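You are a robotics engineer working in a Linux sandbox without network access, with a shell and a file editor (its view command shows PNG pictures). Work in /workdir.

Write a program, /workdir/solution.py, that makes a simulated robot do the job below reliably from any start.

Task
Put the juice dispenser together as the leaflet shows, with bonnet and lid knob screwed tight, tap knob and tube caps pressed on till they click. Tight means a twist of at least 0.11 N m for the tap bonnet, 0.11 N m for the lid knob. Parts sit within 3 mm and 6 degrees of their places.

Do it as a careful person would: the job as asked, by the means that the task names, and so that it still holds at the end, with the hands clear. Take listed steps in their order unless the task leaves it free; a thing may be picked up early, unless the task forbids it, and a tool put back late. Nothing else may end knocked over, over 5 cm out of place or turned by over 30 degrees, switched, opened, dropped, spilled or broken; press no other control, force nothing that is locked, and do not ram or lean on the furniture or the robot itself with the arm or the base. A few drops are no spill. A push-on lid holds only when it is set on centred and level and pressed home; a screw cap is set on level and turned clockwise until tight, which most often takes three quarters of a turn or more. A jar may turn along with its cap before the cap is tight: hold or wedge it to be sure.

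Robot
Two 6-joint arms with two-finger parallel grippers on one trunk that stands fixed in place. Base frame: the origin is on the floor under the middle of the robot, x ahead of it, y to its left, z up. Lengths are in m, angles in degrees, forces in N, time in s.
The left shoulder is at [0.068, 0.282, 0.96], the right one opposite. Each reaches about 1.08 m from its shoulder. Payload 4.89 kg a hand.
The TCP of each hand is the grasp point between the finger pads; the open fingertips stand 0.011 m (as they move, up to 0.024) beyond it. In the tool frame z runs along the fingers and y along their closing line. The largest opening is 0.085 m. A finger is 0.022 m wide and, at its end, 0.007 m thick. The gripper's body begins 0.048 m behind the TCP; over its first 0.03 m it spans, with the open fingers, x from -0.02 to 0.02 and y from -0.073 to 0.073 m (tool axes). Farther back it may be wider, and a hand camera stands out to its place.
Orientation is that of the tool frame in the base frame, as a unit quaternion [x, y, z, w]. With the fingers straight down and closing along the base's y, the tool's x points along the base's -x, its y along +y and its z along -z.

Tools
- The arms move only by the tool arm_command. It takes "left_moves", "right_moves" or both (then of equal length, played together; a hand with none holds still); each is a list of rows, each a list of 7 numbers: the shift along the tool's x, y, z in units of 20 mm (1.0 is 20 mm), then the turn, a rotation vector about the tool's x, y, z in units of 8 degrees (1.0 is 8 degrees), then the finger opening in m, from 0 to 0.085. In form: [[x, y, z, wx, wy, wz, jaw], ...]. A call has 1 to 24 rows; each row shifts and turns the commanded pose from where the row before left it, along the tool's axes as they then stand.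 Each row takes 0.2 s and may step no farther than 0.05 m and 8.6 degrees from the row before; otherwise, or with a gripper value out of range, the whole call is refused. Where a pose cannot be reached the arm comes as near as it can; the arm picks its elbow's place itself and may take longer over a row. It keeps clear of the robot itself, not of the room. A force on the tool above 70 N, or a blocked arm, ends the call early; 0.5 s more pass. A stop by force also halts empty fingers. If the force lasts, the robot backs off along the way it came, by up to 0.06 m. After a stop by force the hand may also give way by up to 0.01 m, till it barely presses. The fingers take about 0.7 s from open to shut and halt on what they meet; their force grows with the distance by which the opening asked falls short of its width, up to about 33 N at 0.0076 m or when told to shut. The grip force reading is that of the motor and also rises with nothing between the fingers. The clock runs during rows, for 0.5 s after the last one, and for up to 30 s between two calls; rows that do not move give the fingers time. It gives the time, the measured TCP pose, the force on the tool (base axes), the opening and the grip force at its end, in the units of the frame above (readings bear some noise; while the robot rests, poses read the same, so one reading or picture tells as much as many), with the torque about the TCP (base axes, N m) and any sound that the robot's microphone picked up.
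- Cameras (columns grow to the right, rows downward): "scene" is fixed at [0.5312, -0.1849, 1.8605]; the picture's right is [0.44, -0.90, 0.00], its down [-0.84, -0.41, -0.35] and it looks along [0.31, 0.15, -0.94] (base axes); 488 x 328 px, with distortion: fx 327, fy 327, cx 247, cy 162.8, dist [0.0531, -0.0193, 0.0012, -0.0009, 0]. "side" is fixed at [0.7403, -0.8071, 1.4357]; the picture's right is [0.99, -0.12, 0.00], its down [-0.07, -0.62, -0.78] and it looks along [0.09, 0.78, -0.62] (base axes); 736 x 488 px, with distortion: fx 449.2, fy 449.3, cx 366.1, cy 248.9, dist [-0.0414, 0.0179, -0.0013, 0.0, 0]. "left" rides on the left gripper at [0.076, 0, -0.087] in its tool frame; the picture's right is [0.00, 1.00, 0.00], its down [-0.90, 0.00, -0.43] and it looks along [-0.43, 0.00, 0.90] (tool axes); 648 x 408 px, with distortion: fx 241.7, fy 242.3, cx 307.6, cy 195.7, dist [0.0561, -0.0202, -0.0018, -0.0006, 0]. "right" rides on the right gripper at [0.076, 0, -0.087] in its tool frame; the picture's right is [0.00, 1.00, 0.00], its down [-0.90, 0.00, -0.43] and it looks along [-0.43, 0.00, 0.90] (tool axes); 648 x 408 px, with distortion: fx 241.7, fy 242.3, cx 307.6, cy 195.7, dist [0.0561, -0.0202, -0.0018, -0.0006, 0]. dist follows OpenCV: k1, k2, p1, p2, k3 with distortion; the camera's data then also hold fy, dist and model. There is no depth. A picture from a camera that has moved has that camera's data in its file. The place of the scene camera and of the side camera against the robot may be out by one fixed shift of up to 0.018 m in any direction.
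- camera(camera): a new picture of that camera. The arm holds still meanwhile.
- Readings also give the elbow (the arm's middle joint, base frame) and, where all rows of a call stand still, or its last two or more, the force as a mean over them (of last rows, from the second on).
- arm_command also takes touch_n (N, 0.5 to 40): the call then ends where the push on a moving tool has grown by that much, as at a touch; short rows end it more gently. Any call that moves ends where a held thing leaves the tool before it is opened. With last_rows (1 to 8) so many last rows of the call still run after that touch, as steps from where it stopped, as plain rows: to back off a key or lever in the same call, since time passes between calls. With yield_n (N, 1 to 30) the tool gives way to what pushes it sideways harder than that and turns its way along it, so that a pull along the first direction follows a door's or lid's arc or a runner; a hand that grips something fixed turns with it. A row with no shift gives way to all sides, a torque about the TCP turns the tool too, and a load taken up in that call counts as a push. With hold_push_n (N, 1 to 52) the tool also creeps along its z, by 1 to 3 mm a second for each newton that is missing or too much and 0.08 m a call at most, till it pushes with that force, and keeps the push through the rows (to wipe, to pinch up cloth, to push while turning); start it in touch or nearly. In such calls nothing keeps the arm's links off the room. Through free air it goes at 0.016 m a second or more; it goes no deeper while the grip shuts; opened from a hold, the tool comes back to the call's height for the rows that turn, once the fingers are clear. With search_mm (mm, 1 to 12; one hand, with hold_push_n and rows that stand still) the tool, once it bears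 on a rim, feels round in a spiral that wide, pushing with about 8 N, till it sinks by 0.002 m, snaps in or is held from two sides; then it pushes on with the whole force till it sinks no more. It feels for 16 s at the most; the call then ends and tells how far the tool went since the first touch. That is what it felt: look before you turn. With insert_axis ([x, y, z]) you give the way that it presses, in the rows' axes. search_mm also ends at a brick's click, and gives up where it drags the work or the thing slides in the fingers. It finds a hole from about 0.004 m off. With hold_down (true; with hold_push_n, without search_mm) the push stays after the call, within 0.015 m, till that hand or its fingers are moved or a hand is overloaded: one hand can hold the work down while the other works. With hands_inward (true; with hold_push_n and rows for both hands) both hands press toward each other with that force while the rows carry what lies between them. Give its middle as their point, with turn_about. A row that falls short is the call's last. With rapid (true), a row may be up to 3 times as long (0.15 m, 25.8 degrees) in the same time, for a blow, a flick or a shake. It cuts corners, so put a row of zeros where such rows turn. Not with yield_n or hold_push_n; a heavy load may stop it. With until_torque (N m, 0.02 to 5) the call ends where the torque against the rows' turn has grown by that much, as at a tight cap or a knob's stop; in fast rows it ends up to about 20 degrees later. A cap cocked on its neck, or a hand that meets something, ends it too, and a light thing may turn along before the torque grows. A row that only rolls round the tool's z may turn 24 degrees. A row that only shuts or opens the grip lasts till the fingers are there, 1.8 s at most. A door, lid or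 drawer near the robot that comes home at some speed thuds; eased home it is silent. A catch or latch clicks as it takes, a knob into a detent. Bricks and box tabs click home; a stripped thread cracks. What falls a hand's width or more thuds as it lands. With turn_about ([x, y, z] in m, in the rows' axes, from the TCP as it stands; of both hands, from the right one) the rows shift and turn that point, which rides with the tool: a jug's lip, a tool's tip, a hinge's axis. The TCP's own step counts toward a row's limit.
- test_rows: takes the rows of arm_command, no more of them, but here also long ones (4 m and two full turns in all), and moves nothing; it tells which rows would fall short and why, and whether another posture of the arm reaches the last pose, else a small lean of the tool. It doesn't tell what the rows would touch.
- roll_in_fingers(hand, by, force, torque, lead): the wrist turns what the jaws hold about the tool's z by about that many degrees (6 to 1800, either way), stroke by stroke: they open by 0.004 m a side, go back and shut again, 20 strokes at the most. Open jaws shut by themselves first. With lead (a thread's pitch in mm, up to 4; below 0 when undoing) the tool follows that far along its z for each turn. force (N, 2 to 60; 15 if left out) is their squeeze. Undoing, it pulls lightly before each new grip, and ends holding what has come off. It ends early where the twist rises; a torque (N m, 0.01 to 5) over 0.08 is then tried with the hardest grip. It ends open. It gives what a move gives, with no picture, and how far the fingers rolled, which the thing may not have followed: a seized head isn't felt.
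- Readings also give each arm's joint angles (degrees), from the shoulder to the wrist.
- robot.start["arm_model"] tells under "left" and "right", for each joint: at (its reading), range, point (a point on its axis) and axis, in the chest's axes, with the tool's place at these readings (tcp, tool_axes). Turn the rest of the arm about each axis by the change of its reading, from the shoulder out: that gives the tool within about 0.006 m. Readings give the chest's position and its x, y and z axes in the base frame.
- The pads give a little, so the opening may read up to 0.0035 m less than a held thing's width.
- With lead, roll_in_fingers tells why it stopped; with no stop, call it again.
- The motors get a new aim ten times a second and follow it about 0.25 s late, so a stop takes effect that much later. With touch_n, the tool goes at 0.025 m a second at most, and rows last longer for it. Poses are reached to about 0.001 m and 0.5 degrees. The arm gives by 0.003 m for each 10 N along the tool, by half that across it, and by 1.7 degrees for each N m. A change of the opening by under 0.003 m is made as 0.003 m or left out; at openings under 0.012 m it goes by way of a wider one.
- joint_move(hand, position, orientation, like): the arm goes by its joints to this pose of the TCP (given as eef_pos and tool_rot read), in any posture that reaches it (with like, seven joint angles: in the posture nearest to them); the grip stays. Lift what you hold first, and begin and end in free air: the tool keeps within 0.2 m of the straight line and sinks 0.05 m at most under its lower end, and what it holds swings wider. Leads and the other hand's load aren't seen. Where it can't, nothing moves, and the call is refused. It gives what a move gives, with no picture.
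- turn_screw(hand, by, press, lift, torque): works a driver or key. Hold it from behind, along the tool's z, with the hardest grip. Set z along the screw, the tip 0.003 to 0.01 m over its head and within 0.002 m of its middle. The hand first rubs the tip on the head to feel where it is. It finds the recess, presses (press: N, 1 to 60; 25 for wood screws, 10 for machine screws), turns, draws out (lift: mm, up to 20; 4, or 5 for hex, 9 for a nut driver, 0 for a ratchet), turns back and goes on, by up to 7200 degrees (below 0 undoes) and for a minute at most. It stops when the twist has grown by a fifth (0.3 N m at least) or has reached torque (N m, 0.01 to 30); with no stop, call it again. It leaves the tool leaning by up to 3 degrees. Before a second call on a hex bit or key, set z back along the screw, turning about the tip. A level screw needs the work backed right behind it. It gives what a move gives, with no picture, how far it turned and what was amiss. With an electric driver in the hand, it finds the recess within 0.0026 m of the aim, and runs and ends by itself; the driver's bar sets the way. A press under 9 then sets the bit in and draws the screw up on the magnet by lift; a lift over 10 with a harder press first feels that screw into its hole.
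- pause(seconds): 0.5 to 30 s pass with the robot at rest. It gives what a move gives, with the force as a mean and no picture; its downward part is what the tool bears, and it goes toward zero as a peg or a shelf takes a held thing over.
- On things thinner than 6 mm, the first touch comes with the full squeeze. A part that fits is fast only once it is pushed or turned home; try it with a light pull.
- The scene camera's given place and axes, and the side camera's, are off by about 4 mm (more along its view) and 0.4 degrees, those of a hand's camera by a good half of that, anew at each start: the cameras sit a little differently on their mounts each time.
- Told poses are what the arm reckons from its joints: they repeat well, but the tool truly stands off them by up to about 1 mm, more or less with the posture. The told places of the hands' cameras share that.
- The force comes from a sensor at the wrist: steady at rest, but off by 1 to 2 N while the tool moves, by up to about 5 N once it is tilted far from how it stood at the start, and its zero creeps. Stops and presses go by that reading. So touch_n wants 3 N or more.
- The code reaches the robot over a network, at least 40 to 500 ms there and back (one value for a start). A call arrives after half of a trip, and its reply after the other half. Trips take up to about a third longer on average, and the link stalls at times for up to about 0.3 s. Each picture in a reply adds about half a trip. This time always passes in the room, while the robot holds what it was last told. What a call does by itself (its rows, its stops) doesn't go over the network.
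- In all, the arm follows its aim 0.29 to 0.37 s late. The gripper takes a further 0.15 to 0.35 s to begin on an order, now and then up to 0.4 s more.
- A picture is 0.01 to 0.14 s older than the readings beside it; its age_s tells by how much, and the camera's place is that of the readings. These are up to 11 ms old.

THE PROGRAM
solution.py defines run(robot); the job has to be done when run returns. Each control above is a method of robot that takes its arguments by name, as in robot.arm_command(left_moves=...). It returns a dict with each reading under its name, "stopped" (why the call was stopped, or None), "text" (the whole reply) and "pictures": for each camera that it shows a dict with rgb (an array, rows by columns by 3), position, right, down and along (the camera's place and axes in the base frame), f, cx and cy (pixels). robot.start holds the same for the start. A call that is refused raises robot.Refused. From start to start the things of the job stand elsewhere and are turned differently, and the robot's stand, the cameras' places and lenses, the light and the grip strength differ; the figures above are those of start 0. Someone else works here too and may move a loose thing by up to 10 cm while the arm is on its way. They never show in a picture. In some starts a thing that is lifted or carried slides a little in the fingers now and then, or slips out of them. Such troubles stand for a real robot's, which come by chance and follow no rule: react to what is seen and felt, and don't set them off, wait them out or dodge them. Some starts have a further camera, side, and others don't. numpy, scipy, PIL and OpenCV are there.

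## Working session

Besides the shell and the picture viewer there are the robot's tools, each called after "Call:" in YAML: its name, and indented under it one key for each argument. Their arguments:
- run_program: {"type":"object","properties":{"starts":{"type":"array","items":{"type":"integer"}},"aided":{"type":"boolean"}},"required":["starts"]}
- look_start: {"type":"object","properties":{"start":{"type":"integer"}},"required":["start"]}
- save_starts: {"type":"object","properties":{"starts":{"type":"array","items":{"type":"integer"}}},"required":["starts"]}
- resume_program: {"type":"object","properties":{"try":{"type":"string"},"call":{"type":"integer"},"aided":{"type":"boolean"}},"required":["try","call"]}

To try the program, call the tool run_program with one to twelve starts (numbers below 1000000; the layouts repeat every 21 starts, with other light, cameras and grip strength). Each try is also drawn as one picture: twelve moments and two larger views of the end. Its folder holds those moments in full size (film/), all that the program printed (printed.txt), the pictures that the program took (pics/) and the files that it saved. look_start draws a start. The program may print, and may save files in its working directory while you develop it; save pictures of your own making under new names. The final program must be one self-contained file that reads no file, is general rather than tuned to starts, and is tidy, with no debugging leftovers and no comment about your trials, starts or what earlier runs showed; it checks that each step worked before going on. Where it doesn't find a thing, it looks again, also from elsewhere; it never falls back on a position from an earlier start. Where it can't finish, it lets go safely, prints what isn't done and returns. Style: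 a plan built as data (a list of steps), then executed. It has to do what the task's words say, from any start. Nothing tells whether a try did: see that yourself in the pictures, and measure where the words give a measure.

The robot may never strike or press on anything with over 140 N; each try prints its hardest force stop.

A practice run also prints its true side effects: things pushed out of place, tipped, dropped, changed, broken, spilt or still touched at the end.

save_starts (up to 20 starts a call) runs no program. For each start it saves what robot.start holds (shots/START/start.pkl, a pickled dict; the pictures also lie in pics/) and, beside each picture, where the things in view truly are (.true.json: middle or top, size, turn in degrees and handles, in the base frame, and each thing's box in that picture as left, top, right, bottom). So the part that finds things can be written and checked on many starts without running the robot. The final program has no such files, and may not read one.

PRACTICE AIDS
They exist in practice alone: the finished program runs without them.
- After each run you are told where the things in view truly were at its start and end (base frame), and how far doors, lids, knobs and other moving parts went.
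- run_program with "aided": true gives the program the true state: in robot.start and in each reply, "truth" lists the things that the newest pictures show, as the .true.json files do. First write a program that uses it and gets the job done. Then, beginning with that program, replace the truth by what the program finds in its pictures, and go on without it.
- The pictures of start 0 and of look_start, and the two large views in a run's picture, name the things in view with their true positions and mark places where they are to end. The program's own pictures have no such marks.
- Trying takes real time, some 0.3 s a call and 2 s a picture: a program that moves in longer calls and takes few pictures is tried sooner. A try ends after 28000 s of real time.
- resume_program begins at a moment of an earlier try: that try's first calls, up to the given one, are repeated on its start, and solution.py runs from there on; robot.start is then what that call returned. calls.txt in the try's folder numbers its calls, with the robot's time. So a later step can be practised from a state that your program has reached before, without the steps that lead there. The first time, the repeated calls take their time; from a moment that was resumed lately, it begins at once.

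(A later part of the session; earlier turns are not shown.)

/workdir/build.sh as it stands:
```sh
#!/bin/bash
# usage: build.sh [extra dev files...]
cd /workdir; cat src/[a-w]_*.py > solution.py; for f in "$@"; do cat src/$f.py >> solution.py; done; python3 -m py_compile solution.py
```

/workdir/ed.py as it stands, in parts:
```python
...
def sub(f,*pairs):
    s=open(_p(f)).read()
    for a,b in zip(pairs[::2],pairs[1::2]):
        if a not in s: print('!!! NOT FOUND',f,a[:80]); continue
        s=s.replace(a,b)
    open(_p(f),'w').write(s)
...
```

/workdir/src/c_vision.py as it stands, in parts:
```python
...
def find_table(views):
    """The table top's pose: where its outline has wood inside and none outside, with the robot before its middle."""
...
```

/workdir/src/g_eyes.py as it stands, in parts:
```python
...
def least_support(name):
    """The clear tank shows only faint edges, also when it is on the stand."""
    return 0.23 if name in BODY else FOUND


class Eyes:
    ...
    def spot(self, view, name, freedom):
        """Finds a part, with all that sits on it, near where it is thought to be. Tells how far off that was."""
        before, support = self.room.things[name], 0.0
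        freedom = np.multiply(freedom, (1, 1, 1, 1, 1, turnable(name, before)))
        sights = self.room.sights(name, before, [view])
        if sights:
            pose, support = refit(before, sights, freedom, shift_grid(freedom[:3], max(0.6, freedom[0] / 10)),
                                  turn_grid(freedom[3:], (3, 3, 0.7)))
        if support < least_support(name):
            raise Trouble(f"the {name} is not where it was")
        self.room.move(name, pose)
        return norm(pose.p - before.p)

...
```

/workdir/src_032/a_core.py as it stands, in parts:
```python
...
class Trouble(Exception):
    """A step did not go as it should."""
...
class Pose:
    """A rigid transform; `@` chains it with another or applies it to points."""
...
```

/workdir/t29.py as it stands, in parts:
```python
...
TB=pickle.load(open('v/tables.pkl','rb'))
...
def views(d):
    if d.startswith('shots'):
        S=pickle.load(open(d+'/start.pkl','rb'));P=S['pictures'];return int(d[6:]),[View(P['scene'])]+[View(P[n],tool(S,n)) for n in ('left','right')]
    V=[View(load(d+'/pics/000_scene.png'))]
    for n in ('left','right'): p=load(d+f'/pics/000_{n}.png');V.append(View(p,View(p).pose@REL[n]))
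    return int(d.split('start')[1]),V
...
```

```bash
cd /workdir; cat src/f_plan.py; cat src/z_log.py src/x_dev.py
```

```text
# ---------------------------------------------------------------- the plan

@dataclass
class Seat:
    """Where a part belongs on its host (mm). Its heights above that place: `entry`, where it meets the host
    if it misses; `loose`, where it lies till it is fastened; `hover`, from where it goes straight down.
    A `blind` seat is hidden by the part in the hand."""
    host: str
    at: tuple
    entry: float
    hover: float
    loose: float = 0.0
    blind: bool = False


SEATS = {
    "pan": Seat("stand", (130, 0, 12), entry=5, hover=40),
    "grate": Seat("pan", (0, 0, 4), entry=16, hover=50),
    "tank": Seat("stand", (0, 0, 112), entry=14, hover=45),
    "plunger": Seat("tank", (125, 0, 16), entry=30, hover=60),
    "bonnet": Seat("plunger", (0, 0, 18), entry=40, hover=75, loose=11),
    "tap knob": Seat("plunger", (0, 0, 48), entry=10, hover=45, loose=1),
    "ice tube": Seat("tank", (0, -34, 4), entry=17, hover=150),
    "infuser": Seat("tank", (0, 36, 4), entry=17, hover=150),
    "ice cap": Seat("ice tube", (0, 0, 103), entry=9, hover=55, loose=1),
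    "infuser cap": Seat("infuser", (0, 0, 103), entry=9, hover=55, loose=1),
    "lid": Seat("tank", (0, 0, 127), entry=8, hover=55, blind=True),
    "lid knob": Seat("lid", (0, 0, 26), entry=12, hover=45, loose=3),
}


@dataclass
class Step:
    """An action of the job on a part. `push` (N) bears on a part while it is screwed on;
    `steady` is what the other hand holds down meanwhile."""
    action: str
    part: str
    push: float = 0.0
    steady: str = ""

    def __str__(self):
        return f"{self.action} the {self.part}"


PLAN = [
    Step("position", "stand"),
    Step("place", "pan"),
    Step("place", "grate"),
    Step("place", "tank"),
    Step("place", "plunger"),
    Step("place", "bonnet"),
    Step("screw", "bonnet", push=3),
    Step("place", "tap knob"),
    Step("press", "tap knob", steady="tank"),
    Step("place", "ice tube"),
    Step("place", "infuser"),
    Step("place", "ice cap"),
    Step("press", "ice cap"),
    Step("place", "infuser cap"),
    Step("press", "infuser cap"),
    Step("place", "lid"),
    Step("place", "lid knob"),
    Step("screw", "lid knob", push=15),
    Step("centre", "bonnet"),
]

RELAY_COST = 6.0
TUMBLED = 30


@dataclass
class Carry:
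    """A way to take a part by one grasp and put it at `goal` by another of the same kind."""
    cost: float
    arm: Arm
    take: Grasp
    put: Grasp
    goal: Pose


def cheapest(carries):
    return min(filter(None, carries), key=lambda carry: carry.cost, default=None)


class Planner:
    """Works out which arm does what from where. It moves nothing. `whim` varies its choices."""

    def __init__(self, room, arms):
        self.room, self.arms = room, arms
        self.whim, self.dice = 0.0, np.random.default_rng(0)

    def seat(self, name):
        host = self.room.things[SEATS[name].host]
        return upright(*host @ (np.array(SEATS[name].at) * MM), host.yaw)

    def holds(self, name, pose, rise=0.0):
        """The best grasp of each kind by which a part can be held at that pose: {(arm, kind): (cost, grasp)}."""
        found = [(cost + self.whim * self.dice.random(), arm, grasp) for arm in self.arms
                 for cost, grasp in usable_grasps(arm, name, pose, max(rise, standoff(name, pose)))]
        return {(arm, grasp.kind): (cost, grasp) for cost, arm, grasp in sorted(found, key=lambda hold: -hold[0])}

    @staticmethod
    def carry(takes, puts, goal, extra=0.0):
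        return cheapest(Carry(takes[key][0] + puts[key][0] + extra, key[0], takes[key][1], puts[key][1], goal)
                        for key in takes if key in puts)

    def blockers(self, name):
        """The fewest loose parts that have to make room before a hand can get at a part. None if that is no help."""
        room, pose = self.room, self.room.things[name]
        others = sorted(room.without(name, "stand", "leaflet", *room.hosts), key=lambda other: norm(room.things[other].p - pose.p))
        for some in chain.from_iterable(combinations(others[:4], count) for count in range(3)):
            with room.imagined():
                if all(self.holds(part, room.things.pop(part)) for part in (*some[::-1], name)):
                    return some[::-1]
        return None

    def free_places(self, name, ways, stand_poses=()):
        """For each free spot on the table, the handiest first: the poses with room for a part lying in these ways."""
        radius = max(norm(solid.half) + solid.r for solid in SHAPES[name]) * MM
        spots = self.room.table @ level_grid(TABLE_HALF - radius - 0.06, 0.02).reshape(-1, 3)
        balls = np.stack([np.c_[spots + height * UP, np.full(len(spots), radius)] for height in (0.01, 0.06, 0.13)])
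        gap = self.room.clearance(balls, ("table", name)).min(0)
        for pose in stand_poses:
            gap = np.minimum(gap, distance_to("stand", pose, balls[..., :3]).min(0) - radius)
        reach = np.sort([norm((spots - arm_base(arm.side))[:, :2]) for arm in self.arms], 0)
        cost = np.maximum(reach - [[0.75], [0.85]], 0).sum(0) + 3 * np.maximum(0.08 - gap, 0)
        cost += 0.15 * (norm(spots - self.room.things[name].p) + norm(spots - self.room.things["stand"].p))
        cost += 0.02 * self.whim * self.dice.random(len(spots))
        cost[gap < 0.025] = np.inf
        while np.isfinite(cost.min()):
            spot = spots[cost.argmin()]
            cost[norm(spots - spot) < 0.06] = np.inf
            poses = [upright(*spot, self.room.things["stand"].yaw + yaw) @ way
                     for way in ways for yaw in range(0, 360, 45 if turnable(name, way) else 360)]
            yield [pose for pose in poses if self.room.clearance(balls_round(name, pose), ("table", name)).min() > 0.02
                   and all(gap_between(name, pose, "stand", other) > 0.02 for other in stand_poses)]

    def next_carry(self, name):
        """The carry that brings a part to its seat or, if that is awkward, to a place from where it is easier."""
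        seat = self.seat(name)
        takes, puts = self.holds(name, self.room.things[name]), self.holds(name, seat, SEATS[name].hover * MM)
        if not takes or not puts:
            raise Trouble(f"no hand can get at the {name}" + ("'s seat" if takes else ""))
        puts = {key: (cost + (grasp.lean / 8) ** 2, grasp) for key, (cost, grasp) in puts.items()}
        best = self.carry(takes, puts, seat)
        least = sum(min(cost for cost, _ in holds.values()) for holds in (takes, puts)) + RELAY_COST
        for pose in islice(chain.from_iterable(self.free_places(name, [Pose()])), 56):
            if best and best.cost < least + 4:
                break
            holds = self.holds(name, pose)
            onward = self.carry(holds, puts, seat)
            best = cheapest([best, self.carry(takes, holds, pose, RELAY_COST + (onward.cost if onward else 100))])
        if not best:
            raise Trouble(f"the {name} cannot be carried anywhere")
        return best

    def toward_upright(self, name, takes, poses):
        """The first carry of the cheapest chain over these poses that ends at an upright one."""
        holds = {pose: self.holds(name, pose) for pose in poses}
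        to_go = {pose: 0.0 for pose in poses if pose.tilt < 1}
        for _ in range(2):
            for pose in poses:
                carry = cheapest(self.carry(holds[pose], holds[goal], goal, rest) for goal, rest in to_go.items())
                if carry:
                    to_go[pose] = min(to_go.get(pose, np.inf), carry.cost + RELAY_COST)
        return cheapest(self.carry(takes, holds[goal], goal, rest) for goal, rest in to_go.items())

    def carry_aside(self, name, stand_poses=()):
        """The first of the carries that leave a part upright at a free place on the table."""
        pose = self.room.things[name]
        takes = self.holds(name, pose)
        if not takes:
            raise Trouble(f"no hand can get at the {name}")
        places = self.free_places(name, rests(name) if pose.tilt > TUMBLED else [Pose()], stand_poses)
        carries = (self.toward_upright(name, takes, poses) for poses in places)
        best = min(islice(filter(None, carries), 4), key=lambda carry: carry.cost // 3, default=None)
        if not best:
            raise Trouble(f"there is no free place for the {name}")
        return best

    def upright_yaws(self, arm, name, tcp, opening, gap):
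        """The longest run of yaws at which the hand, fingers down, is free at that place and can come from above."""
        yaws = np.arange(0, 360, 3)
        tools = [Pose(tcp, tool_rot(yaw)) for yaw in yaws]
        free = arm.reaches(tools) & arm.reaches([tool.raised(0.06) for tool in tools])
        free &= arm.ball_gaps(tools, opening, (name, SEATS[name].host)).min(1) > gap
        yaws, free = np.roll(yaws, -free.argmin()), np.roll(free, -free.argmin())
        return np.unwrap(max(np.split(yaws, np.flatnonzero(~free)), key=len)[1:], period=360)

    def stroke(self, name):
        """How to screw a part: the arm, its pose where a stroke begins and the stroke's angle. None if none can."""
        tcp = self.seat(name) @ grasps(name)[0].pose.p + 0.004 * UP
        runs = {arm: self.upright_yaws(arm, name, tcp, GRIPS[name][0].opening, 0.003) for arm in self.arms}
        arm = max(runs, key=lambda arm: min(len(runs[arm]), 50) - 10 * norm(tcp - arm_base(arm.side)))
        if len(runs[arm]) < 12:
            return None
        angle = min(np.ptp(runs[arm]), 120)
        return arm, Pose(tcp, tool_rot(runs[arm].mean() + angle / 2)), angle

    def pressing(self, step):
        """How to press a part: the arm, its pose at the touch, and that of the other hand on what it steadies.
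        None if none can."""
        top = self.seat(step.part).p + 2 * middle(step.part) + tip_reach(0) * UP
        ways = []
        for arm in self.arms:
            tools = [Pose(top, tool_rot(yaw)) for yaw in self.upright_yaws(arm, step.part, top, 0, 0.004)[::4]]
            if not tools:
                continue
            costs = crowding(arm.ball_gaps(tools, 0, (step.part,))) + strain(arm, tools)
            if not step.steady:
                ways += [(cost, arm, tool, None) for cost, tool in zip(costs, tools)]
                continue
            held = self.room.things[step.steady]
            for grasp_cost, grasp in usable_grasps(arm.other, step.steady, held, standoff(step.steady, held)):
                touch = grasp.pose.raised(2 * middle(step.steady)[2] - grasp.grip.floor * MM)
                lever = norm((held @ touch.p - top)[:2])
                gaps = apart(arm.other.balls([held @ touch], OPEN), arm.balls(tools + [t.raised(0.1) for t in tools], OPEN))
                ways += [(cost + grasp_cost - 100 * min(gap, 0.09) - 150 * lever, arm, tool, touch)
                         for cost, tool, gap in zip(costs, tools, gaps.reshape(2, -1).min(0)) if gap > 0.04 and lever > 0.17]
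        return min(ways, key=lambda way: way[0] + self.whim * self.dice.random())[1:] if ways else None

    def centring(self, name):
        """The arm that can best put its fingers left and right of a part on the tap, and that pose in the stand's frame."""
        stand = self.room.things["stand"]
        with self.room.imagined():
            self.room.move("tank", self.seat("tank"))
            pose = Pose(self.seat(name).p, stand.R)
            ways = [(cost + 30 * abs(grasp.pose.R[0, 1]), arm, stand.inv() @ pose @ grasp.pose) for arm in self.arms
                    for cost, grasp in usable_grasps(arm, name, pose, 0.05) if abs(grasp.pose.R[1, 1]) > 0.8]
        if not ways:
            raise Trouble(f"no hand can get at the {name}")
        return min(ways, key=lambda way: way[0])[1:]

    def in_the_way(self, way, steps):
        """The loose parts that have to be moved first if the stand is slid along these poses and the steps are done there.

        None if they cannot be moved, or the steps cannot be done there with some reach to spare.
        """
        room = self.room
        with room.imagined():
            movers = [name for name, pose in room.without("stand", "leaflet", *room.hosts).items()
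                      if any(gap_between(name, pose, "stand", other) < 0.02 for other in way[1:])]
            room.things = room.without(*movers)
            room.move("stand", way[-1].shifted((0.02 if way[1:] else 0.008, 0, 0)))
            for step in steps:
                if step.action == "place":
                    if not self.holds(step.part, self.seat(step.part), SEATS[step.part].hover * MM):
                        return None
                    if step.part not in movers and not self.holds(step.part, room.things[step.part]):
                        movers.append(step.part)
                    room.things[step.part] = self.seat(step.part)
                elif step.action == "screw" and not self.stroke(step.part):
                    return None
                elif step.action == "press" and not self.pressing(step):
                    return None
        return None if any(self.blockers(name) is None for name in movers) else movers

    def slide(self, start, goal):
        """The carry that slides the stand, pulling it by its rim so that it does not swing round."""
        centre, along = np.array([*SHAPES["stand"][0].at, 0]) * MM, heading(bearing(start.inv() @ goal.p))
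        takes = {key: (cost + 100 * abs(np.cross(grasp.pose.p - centre, along)[2]) - 40 * grasp.pose.p @ along, grasp)
                 for key, (cost, grasp) in self.holds("stand", start).items()}
        carry = self.carry(takes, self.holds("stand", goal), goal)
        if not carry:
            raise Trouble("no hand can slide the stand")
        return carry

    def site(self, steps):
        """The shortest slide of the stand to where both arms can do the steps: its poses and the parts in the way."""
        room, stand = self.room, self.room.things["stand"]
        shifts, tried = shift_grid((320, 320, 0), 10), []
        axis, tap = (np.sort([norm((stand @ point + shifts - arm_base(arm.side))[:, :2]) for arm in self.arms], 0)
                     for point in ((0, 0, 0), np.array(SEATS["plunger"].at) * MM))
        stretch = np.max([axis[0] - 0.83, 0.5 * (axis[1] - 0.92), tap[0] - 0.87, 0 * tap[0]], 0)
        corners = room.table.inv() @ (stand @ hull("stand") + shifts[:, None])
        brink = np.maximum(np.abs(corners[..., :2]) - TABLE_HALF + 0.015, 0).max((1, 2))
        cost = 0.5 * norm(shifts) + 1.5 * stretch + shifts.any(1) * (0.02 + 10 * brink)
        for k in np.argsort(cost):
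            shift, goal = shifts[k], stand.shifted(shifts[k])
            if max(stretch[k], brink[k]) > 0.04 or any(norm(shift - other) < 0.025 for other in tried):
                continue
            if shift.any() and gap_between("stand", goal, "leaflet", room.things["leaflet"]) < 0.02:
                continue
            way = [stand.shifted(share * shift) for share in np.linspace(0, 1, 1 + int(np.ceil(norm(shift) / 0.02)))]
            movers = self.in_the_way(way, steps)
            if movers is not None:
                return way, movers
            tried.append(shift)
            if len(tried) == 60:
                break
        raise Trouble("there is no place where both arms can work on the stand")


import time, builtins, traceback
_T = {}; _RAW = {}; _LOG = open("log.txt", "w"); _SNAP = []; _N = [0, 0, 0.0]
def _log(*a): print("[%d p%d %.0f]" % tuple(_N), *a, file=_LOG, flush=True)
def _upd(o):
    for t in o.get("truth", []): _RAW[TRUE_NAMES.get(t["name"])] = t
    _T.update(true_poses(o.get("truth", [])))
def _err(n, P):
    if n not in _T: return "at %s tilt %.1f" % (P.p.round(4), P.tilt)
    t = _RAW[n]; c = P @ ({"stand": .0435, "tank": .0325}.get(n, 0), 0, {"lid knob": .0145}.get(n, middle(n)[2]))
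    return "err %s%s tilt %.1f/%s" % (((c - t["centre"]) / MM).round(1), "" if is_round(n) else " yaw %.1f" % wrap(P.yaw - _T[n].yaw, 180), P.tilt, t["tilt"])
_HOOK = []
class _Bot:
    def __init__(s, r): s.r = r; s.start = r.start; s.Refused = r.Refused; _upd(r.start)
    def __getattr__(s, k):
        def f(**kw):
            if _N[2] > _LIMIT: raise RuntimeError("too long")
            for h in _HOOK: kw = h(s.r, k, kw)
            t0 = time.time(); o = getattr(s.r, k)(**kw); _upd(o); _N[0] += 1; _N[1] += k == "camera"; _N[2] = o.get("clock", _N[2]); _TM[k == "camera"] += time.time() - t0
            if k == "camera":
                p = dict(o["pictures"][kw["camera"]]); p["rgb"] = cv2.imencode(".jpg", p["rgb"], [cv2.IMWRITE_JPEG_QUALITY, 99, cv2.IMWRITE_JPEG_SAMPLING_FACTOR, cv2.IMWRITE_JPEG_SAMPLING_FACTOR_444])[1]
                a = {a.name: a for a in _JOB[0].arms}.get(kw["camera"]); R = _JOB[0].room
                _SNAP.append(dict(cam=kw["camera"], pic=p, truth=list(_RAW.values()), tool=a and (a.pose.p, a.pose.R), width=a and a.width, tag=str(_JOB[0].todo[0]),
                    things={n: (P.p, P.R) for n, P in R.things.items()}, hosts=dict(R.hosts), table=R.table and (R.table.p, R.table.R), load=a and a.load, mount=a and a.mount and (a.mount.p, a.mount.R),
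                    arms=[(b.pose.p, b.pose.R) for b in _JOB[0].arms], by=[f.name for f in traceback.extract_stack()[-7:-1]]))
            for l in o["text"].split("\n"):
                if l.startswith("heard") or "short" in l and not l.startswith("truth"): _log("    TEXT", l[:200])
            if o.get("stopped") and "as much as was asked" not in o["stopped"] and "torque grew" not in o["stopped"]: _log("    STOP", o["stopped"][:80])
            return o
        return f
_JOB = []; _TM = [0, 0]; _LIMIT = 3000
def _wrap(cls, name, say):
    f = getattr(cls, name)
    def g(s, *a, **k):
        try: r = f(s, *a, **k)
        except Trouble as e:
            if not getattr(e, "seen", 0):
                e.seen = 1; n = _JOB[0].todo and _JOB[0].todo[0].part; t = n and _RAW.get(n)
                _log("TROUBLE in", name, e, "support %.2f" % _SUP[0], t and (t["centre"], t["tilt"]))
            raise
        m = say(s, r, *a)
        if m: _log(m)
        return r
    setattr(cls, name, g)
_SUP = [0]; _fo = refit
def refit(*a):
    r = _fo(*a); _SUP[0] = r[1]; return r
def _rel(n):
    if n not in _T or n not in SEATS: return ""
    h = SEATS[n].host; Q = _T[h].inv() @ _T[n]
    return "true off %s yaw %.0f tilt %s" % ((Q.p / MM - SEATS[n].at).round(1), 0 if is_round(n) else wrap(Q.yaw, 180), _RAW[n]["tilt"])
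_PECK = []; _LIKE = []
_wrap(Job, "__init__", lambda s, r, *a: _JOB.append(s))
_wrap(Eyes, "spot", lambda s, r, v, n, *a: "    spot %s %.2f moved %.1f %s" % (n, _SUP[0], r / MM, _err(n, s.room.things[n])))
_wrap(Eyes, "spot_load", lambda s, r, a, v: "    load %s %.2f slide %.1f turn %.1f %s" % (a.load, _SUP[0], r[0] / MM, r[1], _err(a.load, s.room.things[a.load])))
_wrap(Job, "pick", lambda s, r, n, c: "  picked %s %s lean %.0f cost %.0f goal %s %.0f" % (n, c.arm.name, c.put.lean, c.cost, c.goal.p.round(3), c.goal.tilt))
_wrap(Eyes, "survey", lambda s, r, *a: "SURVEY " + "; ".join("%s %s" % (n, _err(n, P)) for n, P in s.room.things.items() if n != "leaflet" and n in _T and norm(P.p - _T[n].p) > .003))
_wrap(Chart, "standing", lambda s, r, n: "    standing %s %.2f %s" % (n, r.merit, _err(n, r.pose)) if r.merit < 0.58 or s.known else None)
_wrap(Chart, "lying", lambda s, r, n, *a: "    lying %s: %s" % (n, " | ".join("m%.2f e%.0f %s" % (f.merit, f.evidence, _err(n, f.pose)) for f in r[:3])))
_wrap(Eyes, "inspect", lambda s, r, n, g: "  INSPECT %s at %s: m%.2f e%.0f %s" % (n, g.p.round(3), r.merit, r.evidence, _err(n, r.pose)))
_wrap(View, "likeness", lambda s, r, *a: r is not None and _LIKE.append((a[1].mean(0).round(2).tobytes(), r)))
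def _like(s):
    d = {}
    for k, r in _LIKE: d[k] = max(d.get(k, -1), r)
    del _LIKE[:]; names = {(P @ hull(n)).mean(0).round(2).tobytes(): n for n, P in s.room.things.items()}
    return "    watch %s%d %s" % ("" if s.room.known else "UNKNOWN ", len(d), ["%s %.2f" % (names.get(k), r) for k, r in sorted(d.items(), key=lambda x: x[1])[:2]])
_wrap(Eyes, "watch", lambda s, r: _like(s))
_wrap(Arm, "feel", lambda s, r, g, f, *a: _PECK.append("%.1f%s" % ((s.pose.p - g.p)[2] / MM, "!" * r)) if f == 3 and a[0] != .0015 else None)
_wrap(Job, "insert", lambda s, r, a, o: "  PECKS %s %s %d %s" % (a.load, r, len(_PECK) - r, " ".join(_PECK.pop(0) for _ in list(_PECK))))
_seated = Eyes.seated
def _seated2(s, n, *a):
    P, H = s.room.things[n], s.planner.seat(n); r = _seated(s, n, *a)
    if norm(P.p - H.p) < .05: _log("    seat", n, r, ((H.inv() @ P).p / MM).round(1), "tilt %.1f proud %.1f" % (P.tilt, (heights(n, P)[1] - heights(n, H)[1]) / MM))
    return r
Eyes.seated = _seated2
for _a in ("clear_hands", "take", "put_down", "set_aside", "do"): _wrap(Job, _a, lambda *a: None)
_wrap(Planner, "site", lambda s, r, st: "  site %s %s" % ((r[0][-1].p - r[0][0].p).round(2), r[1]))
_wrap(Arm, "send", lambda s, r, rows: "      f %s tq %.2f z %.4f %s" % (s.force.round(1), s.torque[2], s.pose.p[2], r and r[:20]) if s.jaw == 0 and _JOB[0].todo and not s.load and (norm(s.force) > 2.5 or r) else None)
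for _a in ("position", "place", "screw", "press", "centre"): _wrap(Job, _a, lambda s, r, st: "DONE %s %s" % (st, _rel(st.part)))
_persist = Job.persist
def _skipping(s, st, attempts, action):
    if not _T or isinstance(st, str): return _persist(s, st, attempts, action)
    if _persist(s, st, 4, action): return True
    _log("SKIPPED", st, _RAW[st.part])
    if st.part in ("stand", "tank"): return False
    if st.action == "place":
        gone = [st.part] + [n for n in SEATS if SEATS[n].host == st.part]
        s.todo[1:] = [x for x in s.todo if x.part not in gone]; (SMALL_PARTS if st.part in SMALL_PARTS else BIG_PARTS).remove(st.part); s.room.things[st.part] = _T[st.part]
    return True
Job.persist = _skipping
_run = run
def run(robot):
    t = time.time()
    try: _run(_Bot(robot))
    except Exception: _log("CRASH", traceback.format_exc())
    for n in SEATS:
        if _T: _log("END", n, _rel(n))
    _log("FINISHED", len(_JOB[0].todo), "left; real %.0f s" % (time.time() - t), np.round(_TM))
    pickle.dump(_SNAP, open("snap.pkl", "wb"))
import pickle
np.set_printoptions(precision=4, suppress=True, linewidth=200)
TRUE_NAMES = {"juice dispenser stand": "stand", "drip pan": "pan", "drip grate": "grate", "juice tank": "tank", "tap plunger": "plunger",
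    "ice tube": "ice tube", "fruit infuser": "infuser", "tank lid": "lid", "tap bonnet": "bonnet", "tap knob": "tap knob",
    "ice tube cap": "ice cap", "fruit infuser cap": "infuser cap", "lid knob": "lid knob", "juice dispenser leaflet": "leaflet"}
def true_poses(truth):
    out = {}
    for t in truth:
        n = TRUE_NAMES.get(t["name"])
        if n is None: continue
        yaw = t["yaw"] - 90
        P = upright(*t["centre"][:2], t["foot_top_z"][0], yaw)
        if n == "stand": P = P @ Pose((-0.0435, 0, 0))
        if n == "tank": P = P @ Pose((-0.0325, 0, 0))
        if n == "leaflet":
            P = upright(*t["centre"][:2], 0.75, t["yaw"] + 90) @ Pose((-0.085, 0, 0), rot((0, -56, 0)))
        P.true_tilt = t["tilt"]
        out[n] = P
    return out
```

```bash
cd /workdir; cat src/c_vision.py | sed -n 1,290p
```

```text
# ---------------------------------------------------------------- pictures

# Straight stretches of the open hand's outline as its camera sees them (tool frame, mm; mirrored in y).
HAND_OUTLINE = np.array([
    [(-10.2, 42.39, 6.05), (-9.45, 41.96, -25.44)], [(6.97, 42.31, 10.21), (-4.01, 41.66, 8.74)],
    [(10.33, 48.49, 8.54), (10.85, 43.19, 7.7)], [(8.5, 54.77, -10.58), (8.94, 54.5, -21.56)],
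    [(9.71, 66.33, -35.83), (8.58, 61.38, -32.87)], [(13.7, 71.47, -46.45), (13.67, 71.95, -42.85)],
    [(18.02, 30.29, -48.12), (18.0, 24.22, -55.21)], [(11.77, 4.05, -49.98), (12.63, 10.2, -49.53)],
    [(11.51, 2.39, -50.64), (13.79, -2.22, -52.54)]])


def hand_shadow(opening):
    """The border of what the left half of the hand hides from its camera (tool frame)."""
    w, tip = opening / 2 / MM, tip_reach(opening) / MM
    return np.array([(13, 72, -72), (11, w + 34, tip - 49), (10, w + 23, tip - 45), (9, w + 14, tip - 20),
                     (11.5, w + 8, tip - 8), (11.5, w + 8, tip), (11.5, w - 0.5, tip), (-11, w - 0.5, tip),
                     (-11, w - 1, tip - 38), (-12, max(w - 5, 0), tip - 47), (22, min(w, 18), -50), (22, 0, -50),
                     (0, 0, -85), (0, 72, -85)]) * MM


class View:
    """A picture with its camera. A hand's picture comes with the hand's pose and opening, and with
    the correction of the camera's told place on it."""

    def __init__(self, picture, tool=None, opening=OPEN, mount=Pose()):
        told = Pose(picture["position"], np.array([picture[k] for k in ("right", "down", "along")], float).T)
        self.pose, self.tool, self.opening = told @ mount, tool, opening
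        self.focal = np.array([picture["f"], picture.get("fy", picture["f"])])
        self.centre = np.array([picture["cx"], picture["cy"]])
        self.dist = np.array(picture.get("dist", np.zeros(5)), float)
        self.rgb = cv2.GaussianBlur(np.asarray(picture["rgb"], np.float32)[:, :, :3], (0, 0), 0.6)
        self.clear = np.zeros(self.rgb.shape[:2], np.uint8)
        self.clear[3:-3, 3:-3] = 1
        for sign in (-1, 1) if tool else ():
            cv2.fillPoly(self.clear, [self.project(tool @ (hand_shadow(opening) * (1, sign, 1))).astype(np.int32)], 0)

    @cached_property
    def grain(self):
        grain = edge_grain(self.rgb, 0.05)
        return cv2.GaussianBlur(grain, (0, 0), 0.6) - 0.7 * cv2.GaussianBlur(grain, (0, 0), 2.5)

    @cached_property
    def level(self):
        return np.log(np.median(self.rgb[::4, ::4], (0, 1)) + 10).mean()

    def from_hand(self):
        """The same view in the hand's frame."""
        view = copy(self)
        view.pose, view.tool = self.tool.inv() @ self.pose, Pose()
        return view

    def project(self, points):
        """Pixels of points in the base frame; far outside the picture for what is not before the lens."""
        local = (points - self.pose.p) @ self.pose.R
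        depth = np.maximum(local[..., 2], 1e-3)
        x, y = local[..., 0] / depth, local[..., 1] / depth
        r2 = np.minimum(x * x + y * y, 3.0)
        k1, k2, p1, p2, k3 = self.dist
        radial = 1 + r2 * (k1 + r2 * (k2 + r2 * k3))
        xy = np.stack([x * radial + 2 * p1 * x * y + p2 * (r2 + 2 * x * x),
                       y * radial + p1 * (r2 + 2 * y * y) + 2 * p2 * x * y], -1)
        return np.clip(xy * self.focal + self.centre, -2000, 2000)

    def sample(self, image, pixels, how=cv2.INTER_LINEAR):
        grid = pixels.astype(np.float32).reshape(-1, pixels.shape[-2], 2)
        return cv2.remap(image, grid, None, how).reshape(pixels.shape[:-1] + image.shape[2:])

    def sees(self, pixels):
        return self.sample(self.clear, pixels, cv2.INTER_NEAREST) > 0

    def hide(self, balls):
        """Leaves out what these balls (x, y, z, radius) cover."""
        radii = self.focal[0] * balls[:, 3] / ((balls[:, :3] - self.pose.p) @ self.pose.R[:, 2])
        for pixel, radius in zip(self.project(balls[:, :3]), radii):
            cv2.circle(self.clear, pixel.astype(int).tolist(), int(np.clip(radius, 0, 1000)), 0, -1)

    def likeness(self, other, points):
        """How much the edges round these points are as in another view of that camera. None if they are hidden."""
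        patch = np.zeros_like(self.clear)
        cv2.fillConvexPoly(patch, cv2.convexHull(self.project(points).astype(np.int32)), 1)
        patch = cv2.dilate(patch, np.ones((9, 9)))
        shown = patch & self.clear & other.clear > 0
        a, b = self.grain[shown].ravel(), other.grain[shown].ravel()
        return float(a @ b / norm(a) / norm(b)) if shown.sum() > 0.6 * patch.sum() else None

    def trace(self, outline):
        """Pixels and unit normals of outline points (x, y, z and a tangent)."""
        pixels = self.project(outline[:, :3])
        along = self.project(outline[:, :3] + 1e-4 * outline[:, 3:]) - pixels
        return pixels, along[:, ::-1] * (-1, 1) / np.maximum(norm(along), 1e-9)[:, None]

    def edges(self, pixels, normals, spread):
        """For each pixel: how far along its normal the likeliest edge lies, and how clear that edge is (0 to 1)."""
        steps = np.arange(-3 * spread - 1, 3 * spread + 1.01, 0.25)
        across = pixels[:, None] + steps[:, None] * normals[:, None]
        along = normals[:, None, ::-1] * (-1, 1)
        colours = np.mean([self.sample(self.rgb, across + k * along, cv2.INTER_CUBIC) for k in (-1.2, 0, 1.2)], 0)
        slope = norm(colours[:, 4:] - colours[:, :-4]) / (colours.mean((1, 2)) + 25)[:, None]
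        before, here, after, steps = slope[:, :-2], slope[:, 1:-1], slope[:, 2:], steps[3:-3]
        merit = (here >= before) * (here > after) * np.sqrt(here) * np.exp(-0.5 * (steps / spread) ** 2)
        best = np.arange(len(pixels)), merit.argmax(1)
        before, here, after = before[best], here[best], after[best]
        offset = steps[best[1]] + np.clip(0.125 * (before - after) / np.minimum(before - 2 * here + after, -1e-9), -1, 1)
        return offset, (merit[best] > 0) * here ** 2 / (here ** 2 + 0.07 ** 2)


def edge_grain(rgb, faint):
    """For each pixel: the direction across its edge as (cos 2a, sin 2a), shorter where the edge is faint."""
    dx, dy = (cv2.Sobel(rgb, cv2.CV_32F, *order, scale=0.125) for order in ((1, 0), (0, 1)))
    xx, yy, xy = (dx * dx).sum(2), (dy * dy).sum(2), (dx * dy).sum(2)
    floor = (faint * (cv2.blur(rgb.mean(2), (7, 7)) + 25)) ** 2
    return np.stack([xx - yy, 2 * xy], -1) / (xx + yy + floor)[..., None]


def doubled(directions):
    x, y = directions[..., 0], directions[..., 1]
    return np.stack([x * x - y * y, 2 * x * y], -1)


def placed(pose, outline):
    return np.c_[pose @ outline[:, :3], outline[:, 3:] @ pose.R.T]


def whole_outline(name, pose, eye):
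    outline = np.vstack([solid.outline(pose.inv() @ eye) for solid in SHAPES[name]])
    return outline * (MM, MM, MM, 1, 1, 1)


def unhidden(points, eye, things):
    """Which points no thing ({name: pose}) hides from the eye."""
    way = (eye - points) / norm(eye - points)[:, None]
    steps = np.r_[1:30:1.5, 30:300:4] * MM
    rays = points[:, None] + way[:, None] * steps[steps < norm(eye - points).min(), None]
    clear = np.ones(len(points), bool)
    for name, pose in things.items():
        near = norm(rays - pose.p) < extent(name)
        if name != "leaflet" and near.any():
            local = pose.inv() @ rays[near]
            near[near] = np.min([solid.distance(local) for solid in SHAPES[name] if solid.opaque], 0) < -0.3 * MM
            clear &= ~near.any(1)
    return clear


def seen_outline(name, pose, view, others):
    """The points of a part's outline that the view shows, in the part's frame."""
    outline = whole_outline(name, pose, view.pose.p)
    points = pose @ outline[:, :3]
    shown = view.sees(view.project(points))
    if view.tool:
        shown |= (np.abs(view.tool.inv() @ points) < (0.03, view.opening / 2 - MM, 0.03)).all(1)
    if shown.any():
        shown[shown] = unhidden(points[shown], view.pose.p, {**others, name: pose})
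    return outline[shown]


def nudged(pose, change):
    return Pose(pose.p + change[:3] * MM, rot(change[3:]) @ pose.R)


def fit_outline(pose, sights, freedom, spreads=(2.0, 1.4, 1.0, 0.8, 0.7)):
    """Moves a pose till its outlines, as (view, outline) pairs, lie on edges in the pictures.

    `freedom` tells how far it may shift (mm) and turn about the base's axes. Gives the pose and
    how well the pictures bear it out (0 to 1).
    """
    change, support = np.zeros(6), []
    for spread in spreads:
        stiffness = np.diag(1 / (np.square(freedom) + 1e-8))
        pull, now, support = -stiffness @ change, nudged(pose, change), []
        for view, outline in sights:
            world = placed(now, outline)
            pixels, normals = view.trace(world)
            offset, clearness = view.edges(pixels, normals, spread)
            moved = view.project(world[:, :3] + 0.1 * MM * np.eye(3)[:, None]) - pixels
            shift = 10 * (moved * normals).sum(2).T
            slopes = np.c_[shift, np.radians(np.cross((world[:, :3] - now.p) / MM, shift))]
            weight = clearness / (1 + (offset / (0.6 * spread)) ** 2)
            stiffness += slopes.T @ (slopes * weight[:, None])
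            pull += slopes.T @ (weight * offset)
            support.append(clearness * np.exp(-0.5 * (offset / 0.9) ** 2))
        change += np.linalg.solve(stiffness, pull)
    return nudged(pose, change), float(np.concatenate(support).mean())


def shift_grid(reach, step):
    """Shifts out to `reach` (x, y, z), all in mm."""
    return np.array(list(product(*[np.arange(-(r // step), r // step + 1) * step for r in reach]))) * MM


def turn_grid(reach, steps):
    """Rotation vectors out to `reach` (x, y, z), in these steps."""
    return list(product(*[np.arange(-(r // step), r // step + 1) * step for r, step in zip(reach, steps)]))


def best_match(pose, sights, shifts, turns=((0, 0, 0),)):
    """Of these shifts and turns of a pose, the one whose outlines follow the pictures' edges best."""
    poses = [Pose(pose.p, rot(turn) @ pose.R) for turn in turns]
    scores = np.zeros((len(poses), len(shifts)))
    for (k, turned), (view, outline) in product(enumerate(poses), sights):
        world = placed(turned, outline)
        for some in np.array_split(world, 1 + len(world) * len(shifts) // 200000):
            grain = view.sample(view.grain, view.project(some[:, :3] + shifts[:, None]))
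            scores[k] += np.einsum("ijk,jk->i", grain, doubled(view.trace(some)[1]))
    k, j = np.unravel_index(scores.argmax(), scores.shape)
    return poses[k].shifted(shifts[j])


def refit(pose, sights, freedom, shifts, *turn_sets):
    """Fits a pose from where it is, then from the best of these shifts with each set of turns.
    A later fit counts only if it is clearly better."""
    best = None, -1.0
    for guess in (pose, *(best_match(pose, sights, shifts, turns) for turns in turn_sets)):
        fit = fit_outline(guess, sights, freedom, (1.4, 1.0, 0.8, 0.7))
        best = fit if fit[1] > best[1] + 0.08 else best
    return best


def camera_mount(pictures, tool):
    """How a hand's camera sits off its told place, judged by where the open hand shows in its pictures.

    `tool` is the hand's pose at the last of them.
    """
    view = View({**pictures[-1], "rgb": np.mean([picture["rgb"] for picture in pictures], 0)})
    stretches = np.vstack([HAND_OUTLINE, HAND_OUTLINE * (1, -1, 1)]) * MM
    outline = np.array([[*point, *(b - a) / norm(b - a)] for a, b in stretches for point in np.linspace(a, b, 8)])
    sights = [(view, placed(view.pose.inv() @ tool, outline))]
    pose = best_match(view.pose, sights, shift_grid((5, 5, 10), 0.7) @ view.pose.R.T)
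    return fit_outline(pose, sights, (5, 5, 5, 0.35, 0.35, 0.35))[0].inv() @ view.pose


def yellowness(view, points):
    """How yellow the view shows the points, and which of them it shows."""
    pixels = view.project(points)
    return np.log(view.sample(view.rgb, pixels) + 25) @ (0.5, 0.5, -1), view.sees(pixels)


def level_grid(half, cell):
    return np.stack(np.meshgrid(*[np.arange(-h, h, cell) for h in half], [0], indexing="ij"), -1)[:, :, 0]


def find_table(views):
    """The table top's pose: where its outline has wood inside and none outside, with the robot before its middle."""
    cell, size = 0.01, 80
    grid = level_grid((0.25 + size * cell, 0.45 + size * cell), cell) + (0.9, 0, TABLE_Z)
    slope = np.zeros(grid.shape[:2] + (2,), np.float32)
    for view in views:
        yellow, seen = yellowness(view, grid)
        rise = np.stack(np.gradient(cv2.GaussianBlur(yellow, (0, 0), 1.0)), -1)
        slope += np.tanh(rise / 0.08) * cv2.erode(np.uint8(seen), np.ones((7, 7)))[..., None]
    centres, found = grid[size:-size, size:-size], []
    for yaw in range(-30, 31):
        stamp = np.zeros((2 * size + 1, 2 * size + 1, 2), np.float32)
        corners = TABLE_HALF * [(1, 1), (-1, 1), (-1, -1), (1, -1)] @ rot(yaw * UP)[:2, :2].T
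        for a, b in zip(corners, np.roll(corners, -1, 0)):
            i, j = np.round(np.linspace(a, b, round(norm(b - a) / cell)) / cell).astype(int).T + size
            np.add.at(stamp, (i, j), (b - a)[::-1] * (-1, 1) / norm(b - a))
        aside = centres @ heading(yaw + 90)
        _, score, _, (j, i) = cv2.minMaxLoc(cv2.matchTemplate(slope, stamp, cv2.TM_CCORR) * (1 - aside ** 2))
        found.append((score, *centres[i, j], yaw))
    return upright(*max(found)[1:])


def find_leaflet(views, table):
    """The leaflet's pose: where no view shows wood on its board, while wood shows before and beside it."""
    cell, rest = 0.01, Pose((0, 0, 0.005), rot((0, -56, 0)))
    grid = table @ level_grid(TABLE_HALF, cell)
    across = np.linspace(-0.23, 0.23, 24)
    yaws = np.arange(-44, 45, 2)
    scores = np.zeros((len(yaws), *grid.shape[:2]))
    usual = [np.percentile(yellow[seen], 60) for yellow, seen in (yellowness(view, grid) for view in views)]
    for up in (-0.02, 0.02, 0.06, 0.12, 0.18, 0.24):
        row = rest @ np.c_[0 * across + up, across, 0 * across]
        yellow, seen = np.array([yellowness(view, grid + max(row[0, 2], 0) * UP) for view in views]).swapaxes(0, 1)
        wood = (seen * (yellow > np.reshape(usual, (-1, 1, 1)) - 0.2)).sum(0) / (seen.sum(0) + 0.1)
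        weights = np.where(np.abs(across) > SHAPES["leaflet"][0].half[1] * MM, 1, -np.sign(up))
        for score, yaw in zip(scores, yaws):
            stamp = np.zeros((61, 61))
            np.add.at(stamp, tuple(np.round(row @ rot(yaw * UP)[:2].T / cell).astype(int).T + 30), weights)
            score += cv2.filter2D(wood, -1, stamp, borderType=cv2.BORDER_CONSTANT)
    has_room = (np.abs(table.inv() @ grid)[..., :2] < TABLE_HALF - 0.14).all(-1)
    k, i, j = np.unravel_index(np.where(has_room, scores, -np.inf).argmax(), scores.shape)
    return upright(*grid[i, j], table.yaw + yaws[k]) @ rest
```

```bash
cd /workdir; cat t29.py; cat lg.sh; cat rp.py
```

```text
# table finding on all start pictures
from dev import *
import json, multiprocessing as mp
TB=pickle.load(open('v/tables.pkl','rb'))
def load(f):
    p=json.load(open(f[:-4]+'.json'));p['rgb']=np.array(Image.open(f).convert('RGB'));return p
S0=pickle.load(open('shots/0/start.pkl','rb'))
def tool(S,n): return Pose(S[n+'_eef_pos'],Rotation.from_quat(S[n+'_tool_rot']).as_matrix())
REL={n:View(S0['pictures'][n]).pose.inv()@tool(S0,n) for n in ('left','right')}
def views(d):
    if d.startswith('shots'):
        S=pickle.load(open(d+'/start.pkl','rb'));P=S['pictures'];return int(d[6:]),[View(P['scene'])]+[View(P[n],tool(S,n)) for n in ('left','right')]
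    V=[View(load(d+'/pics/000_scene.png'))]
    for n in ('left','right'): p=load(d+f'/pics/000_{n}.png');V.append(View(p,View(p).pose@REL[n]))
    return int(d.split('start')[1]),V
def scores(views):
    cell, size = 0.01, 100
    grid = level_grid((0.25 + size * cell, 0.55 + size * cell), cell) + (0.9, 0, TABLE_Z)
    slope = np.zeros(grid.shape[:2] + (3,), np.float32);n=0.1
    for view in views:
        yellow, seen = yellowness(view, grid)
        rise = np.stack(np.gradient(cv2.GaussianBlur(yellow, (0, 0), 1.0)), -1)
        slope[...,:2] += np.tanh(rise / 0.08) * cv2.erode(np.uint8(seen), np.ones((7, 7)))[..., None]
        slope[...,2] += seen*np.tanh((yellow-np.percentile(yellow[seen],(10,90)).mean())/0.1);n=n+seen
    slope[...,2]=np.maximum(slope[...,2]/n,0)
    E=[];A=[];B=[]
    G=level_grid(((size+.5)*cell,)*2,cell)+(cell/2,cell/2,0)
    for yaw in range(-30, 31):
        stamp = np.zeros((2 * size + 1, 2 * size + 1, 2), np.float32)
        corners = TABLE_HALF * [(1, 1), (-1, 1), (-1, -1), (1, -1)] @ rot(yaw * UP)[:2, :2].T
        for a, b in zip(corners, np.roll(corners, -1, 0)):
            i, j = np.round(np.linspace(a, b, round(norm(b - a) / cell)) / cell).astype(int).T + size
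            np.add.at(stamp, (i, j), (b - a)[::-1] * (-1, 1) / norm(b - a))
        E.append(cv2.matchTemplate(slope[...,:2].copy(), stamp, cv2.TM_CCORR))
        out=(np.abs(G@rot(yaw*UP))[...,:2]-TABLE_HALF).max(-1)[:2*size+1,:2*size+1]
        A.append(cv2.matchTemplate(slope[...,2].copy(), np.float32((out>0)&(out<.3)&((G@rot(yaw*UP))[:2*size+1,:2*size+1,1]<0)), cv2.TM_CCORR))
        B.append(cv2.matchTemplate(slope[...,2].copy(), np.float32((out>0)&(out<.2)), cv2.TM_CCORR))
    return np.array(E),np.array(A),np.array(B),grid[size:-size,size:-size],slope[...,2]
def one(d):
    try: k,V=views(d)
    except Exception as e: return None
    E,A,B,g,w=scores(V);T=Pose(*TB[k%21]);near=norm(g-T.p)<.15;o=[];Y=np.array([g@heading(y+90) for y in range(-30,31)])
    for S in (E,E*(1-(Y/.75)**2),E*(1-Y**2)):
        y,i,j=np.unravel_index(S.argmax(),S.shape);o+=[norm(g[i,j]-T.p),abs(y-30-T.yaw),1-S[:,~near].max()/S[:,near].max()]
    return d,o,w
if __name__=='__main__':
    cv2.setNumThreads(1)
    D=sorted(glob.glob('shots/*'))+sorted(glob.glob('runs/0[23]*'))
    with mp.Pool(2) as p: R=[r for r in p.map(one,D) if r]
    O=np.array([r[1] for r in R]);print(len(O))
    for c in range(0,O.shape[1],3): print('err',np.sort(O[:,c])[-5:].round(2),'yaw',np.sort(O[:,c+1])[-5:].round(0),'margin',np.sort(O[:,c+2])[:5].round(2),[R[k][0] for k in np.argsort(O[:,c+2])[:3]])
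    ks=list(np.argsort(O[:,2])[:6])+list(np.argsort(-O[:,6])[:6])
    Image.fromarray(np.uint8(127+127*np.vstack([np.hstack([R[k][2] for k in ks[i:i+4]]) for i in (0,4,8)]))).save('v/a.png')
#!/bin/bash
for s in "$@"; do echo "== $s"; grep -E "FORCED|TROUBLE|SKIPPED|CRASH|INSPECT|SURVEY .+|PECKS .* (False|[0-9][0-9] )" runs/$s/log.txt | cut -c1-${W:-210}; done
from dev import *
class Refused(Exception): pass
class Bot:
    Refused=Refused
    def __init__(s): s.start=pickle.load(open('shots/0/start.pkl','rb'))
def replay(run,k):
    e=snaps(run)[k];job=Job(Bot());R=job.room
    R.table=Pose(*e['table']);R.things=dict(e['things']);R.hosts=dict(e['hosts']);R.known=True
    for a,p in zip(job.arms,e['arms']): a.pose=a.aim=Pose(*p)
    return job,e
def why(a,poses):
    b=a.balls(poses,max(a.jaw,a.width),bool(a.load));R=a.room
    out={n:(distance_to(n,P,b[...,:3])-b[...,3]).min(1) for n,P in R.things.items() if n!=a.load}
    out['other']=a.ball_gaps(poses,a.jaw)[:,-1];out['spare']=posture(a.side,poses)[0];out['walls']=R.clearance(b,list(R.things)).min(1)
    for n,g in out.items():
        if g.min()<.016: print('   ',n,(g/MM).round().astype(int).tolist())
```

```bash
cd /workdir; export OMP_NUM_THREADS=1; python3 - <<'E'
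from ed import *
sub('g_eyes.py','''        if support < least_support(name):
            raise Trouble(f"the {name} does not sit right''','''        if support < least_support(name) * (0.67 if name == "plunger" else 1):
            raise Trouble(f"the {name} does not sit right''')
E
./build.sh x_dev z_log
python3 - <<'E'
import t29
from t29 import *
for d in sorted(glob.glob('runs/032*'))+['shots/0','shots/9001']:
    k,V=views(d);T=find_table(V);U=Pose(*TB[k%21]);print(d,(T.p-U.p).round(2),round(T.yaw-U.yaw,1))
E
BRIEF=1 timeout 560 python3 mock.py "range(21)" 2>&1 | tail -40
```

```text
runs/032_start120 [0. 0. 0.] 0.0
runs/032_start130 [0.   0.01 0.  ] 0.0
runs/032_start133 [-0.01  0.    0.  ] 2.0
runs/032_start134 [-0.01  0.02  0.  ] 1.0
runs/032_start135 [-0.01  0.    0.  ] 1.0
runs/032_start136 [0.01 0.   0.  ] 0.0
runs/032_start137 [0.01 0.01 0.  ] -1.0
runs/032_start138 [ 0.01 -0.02  0.  ] 0.0
runs/032_start139 [-0.01  0.    0.  ] 2.0
runs/032_start140 [0.   0.01 0.  ] 0.0
runs/032_start141 [0.01 0.   0.  ] -1.0
runs/032_start142 [ 0.   -0.01  0.  ] 1.0
shots/0 [0. 0. 0.] 0.0
shots/9001 [0. 0. 0.] 3.0
0 54s/784 site[-0.08  0.17]['tank', 'bonnet', 'tap knob'] *tank:L0/0 *bnet:R0/0 *tnob:R0/0 *llid:R10/0 *lnob:R7/0
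1 14s/645 *icap:L15/10 *icap:L12/0
2 22s/698 site[-0.06 -0.05]['pan'] *ppan:R0/0 *llid:R6/0 *lnob:R6/0
3 24s/660 site[-0.04 -0.02][] *llid:R11/0 *lnob:R6/0
4 35s/795 site[-0.2   0.12]['pan', 'tank', 'bonnet'] *ppan:R0/0 *tank:L0/0 *bnet:R0/0 *ppan:R12/0 *bnet:R12/0
5 22s/692 site[-0.03 -0.02]['plunger'] *pger:L0/0 *llid:R7/0 *lnob:R6/0
6 36s/785 site[-0.04 -0.03]['pan', 'lid'] *ppan:R0/0 *llid:R0/0 *pger:L18/40 *iube:R25/40 *iser:L13/0 *icap:L12/0
7 30s/726 site[-0.07  0.  ]['tap knob'] *tnob:R0/0 *iube:L15/0 *iser:L18/20 *icap:L12/0
8 21s/675 site[-0.09 -0.09]['pan', 'plunger'] *ppan:L0/0 *pger:L0/0 *lnob:R9/10
9 32s/873 site[-0.07 -0.05]['pan', 'grate', 'lid'] *ppan:R0/0 *gate:R0/0 *llid:R0/0 *tnob:L20/40 *iube:L19/20 *iser:L13/0 *icap:L16/0 *icap:L13/0
10 24s/684 site[-0.08 -0.04]['pan'] *ppan:R1/0 *iube:L14/0 *iser:L18/20
11 28s/662 site[-0.05  0.01]['tap knob'] *tnob:R0/0 *pger:L16/30
12 18s/622 site[-0.1  -0.01]['ice cap'] *icap:R0/0
13 26s/740 site[-0.08  0.07]['infuser', 'tap knob'] *iser:L0/0 *tnob:L1/0 *pger:R8/0 *tnob:R9/0
14 29s/756 site[-0.1  0.1]['tank', 'bonnet', 'tap knob'] *tank:L0/0 *bnet:R3/10 *tnob:L0/0 *bnet:R11/0
15 49s/749 site[-0.05  0.12]['infuser cap'] *icap:R0/0 *iube:L26/50 *llid:R7/0 *lnob:R6/0
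16 24s/657 site[-0.1   0.04][] *tank:L17/20 *iube:L13/0
17 21s/713 *pger:L18/40 *iser:L16/10 *icap:L16/0 *icap:L12/0
18 30s/749 site[-0.06 -0.04]['pan'] *ppan:R1/0 *iube:L24/40 *iser:L13/0 *icap:L12/0
19 28s/702 site[-0.06  0.  ]['lid knob'] *lnob:R0/0 *iser:L13/0 *icap:L12/0
20 21s/778 site[-0.09 -0.01]['plunger', 'bonnet'] *pger:L0/0 *bnet:R0/0 *tank:L8/0 *iube:L14/0 *iser:L13/0 *icap:L12/0
```

```bash
cd /workdir; ./build.sh; cp -r src src_033; wc solution.py; grep -n "truth\|open(\|pickle" solution.py
```

```text
  2128  12777 104378 solution.py
```

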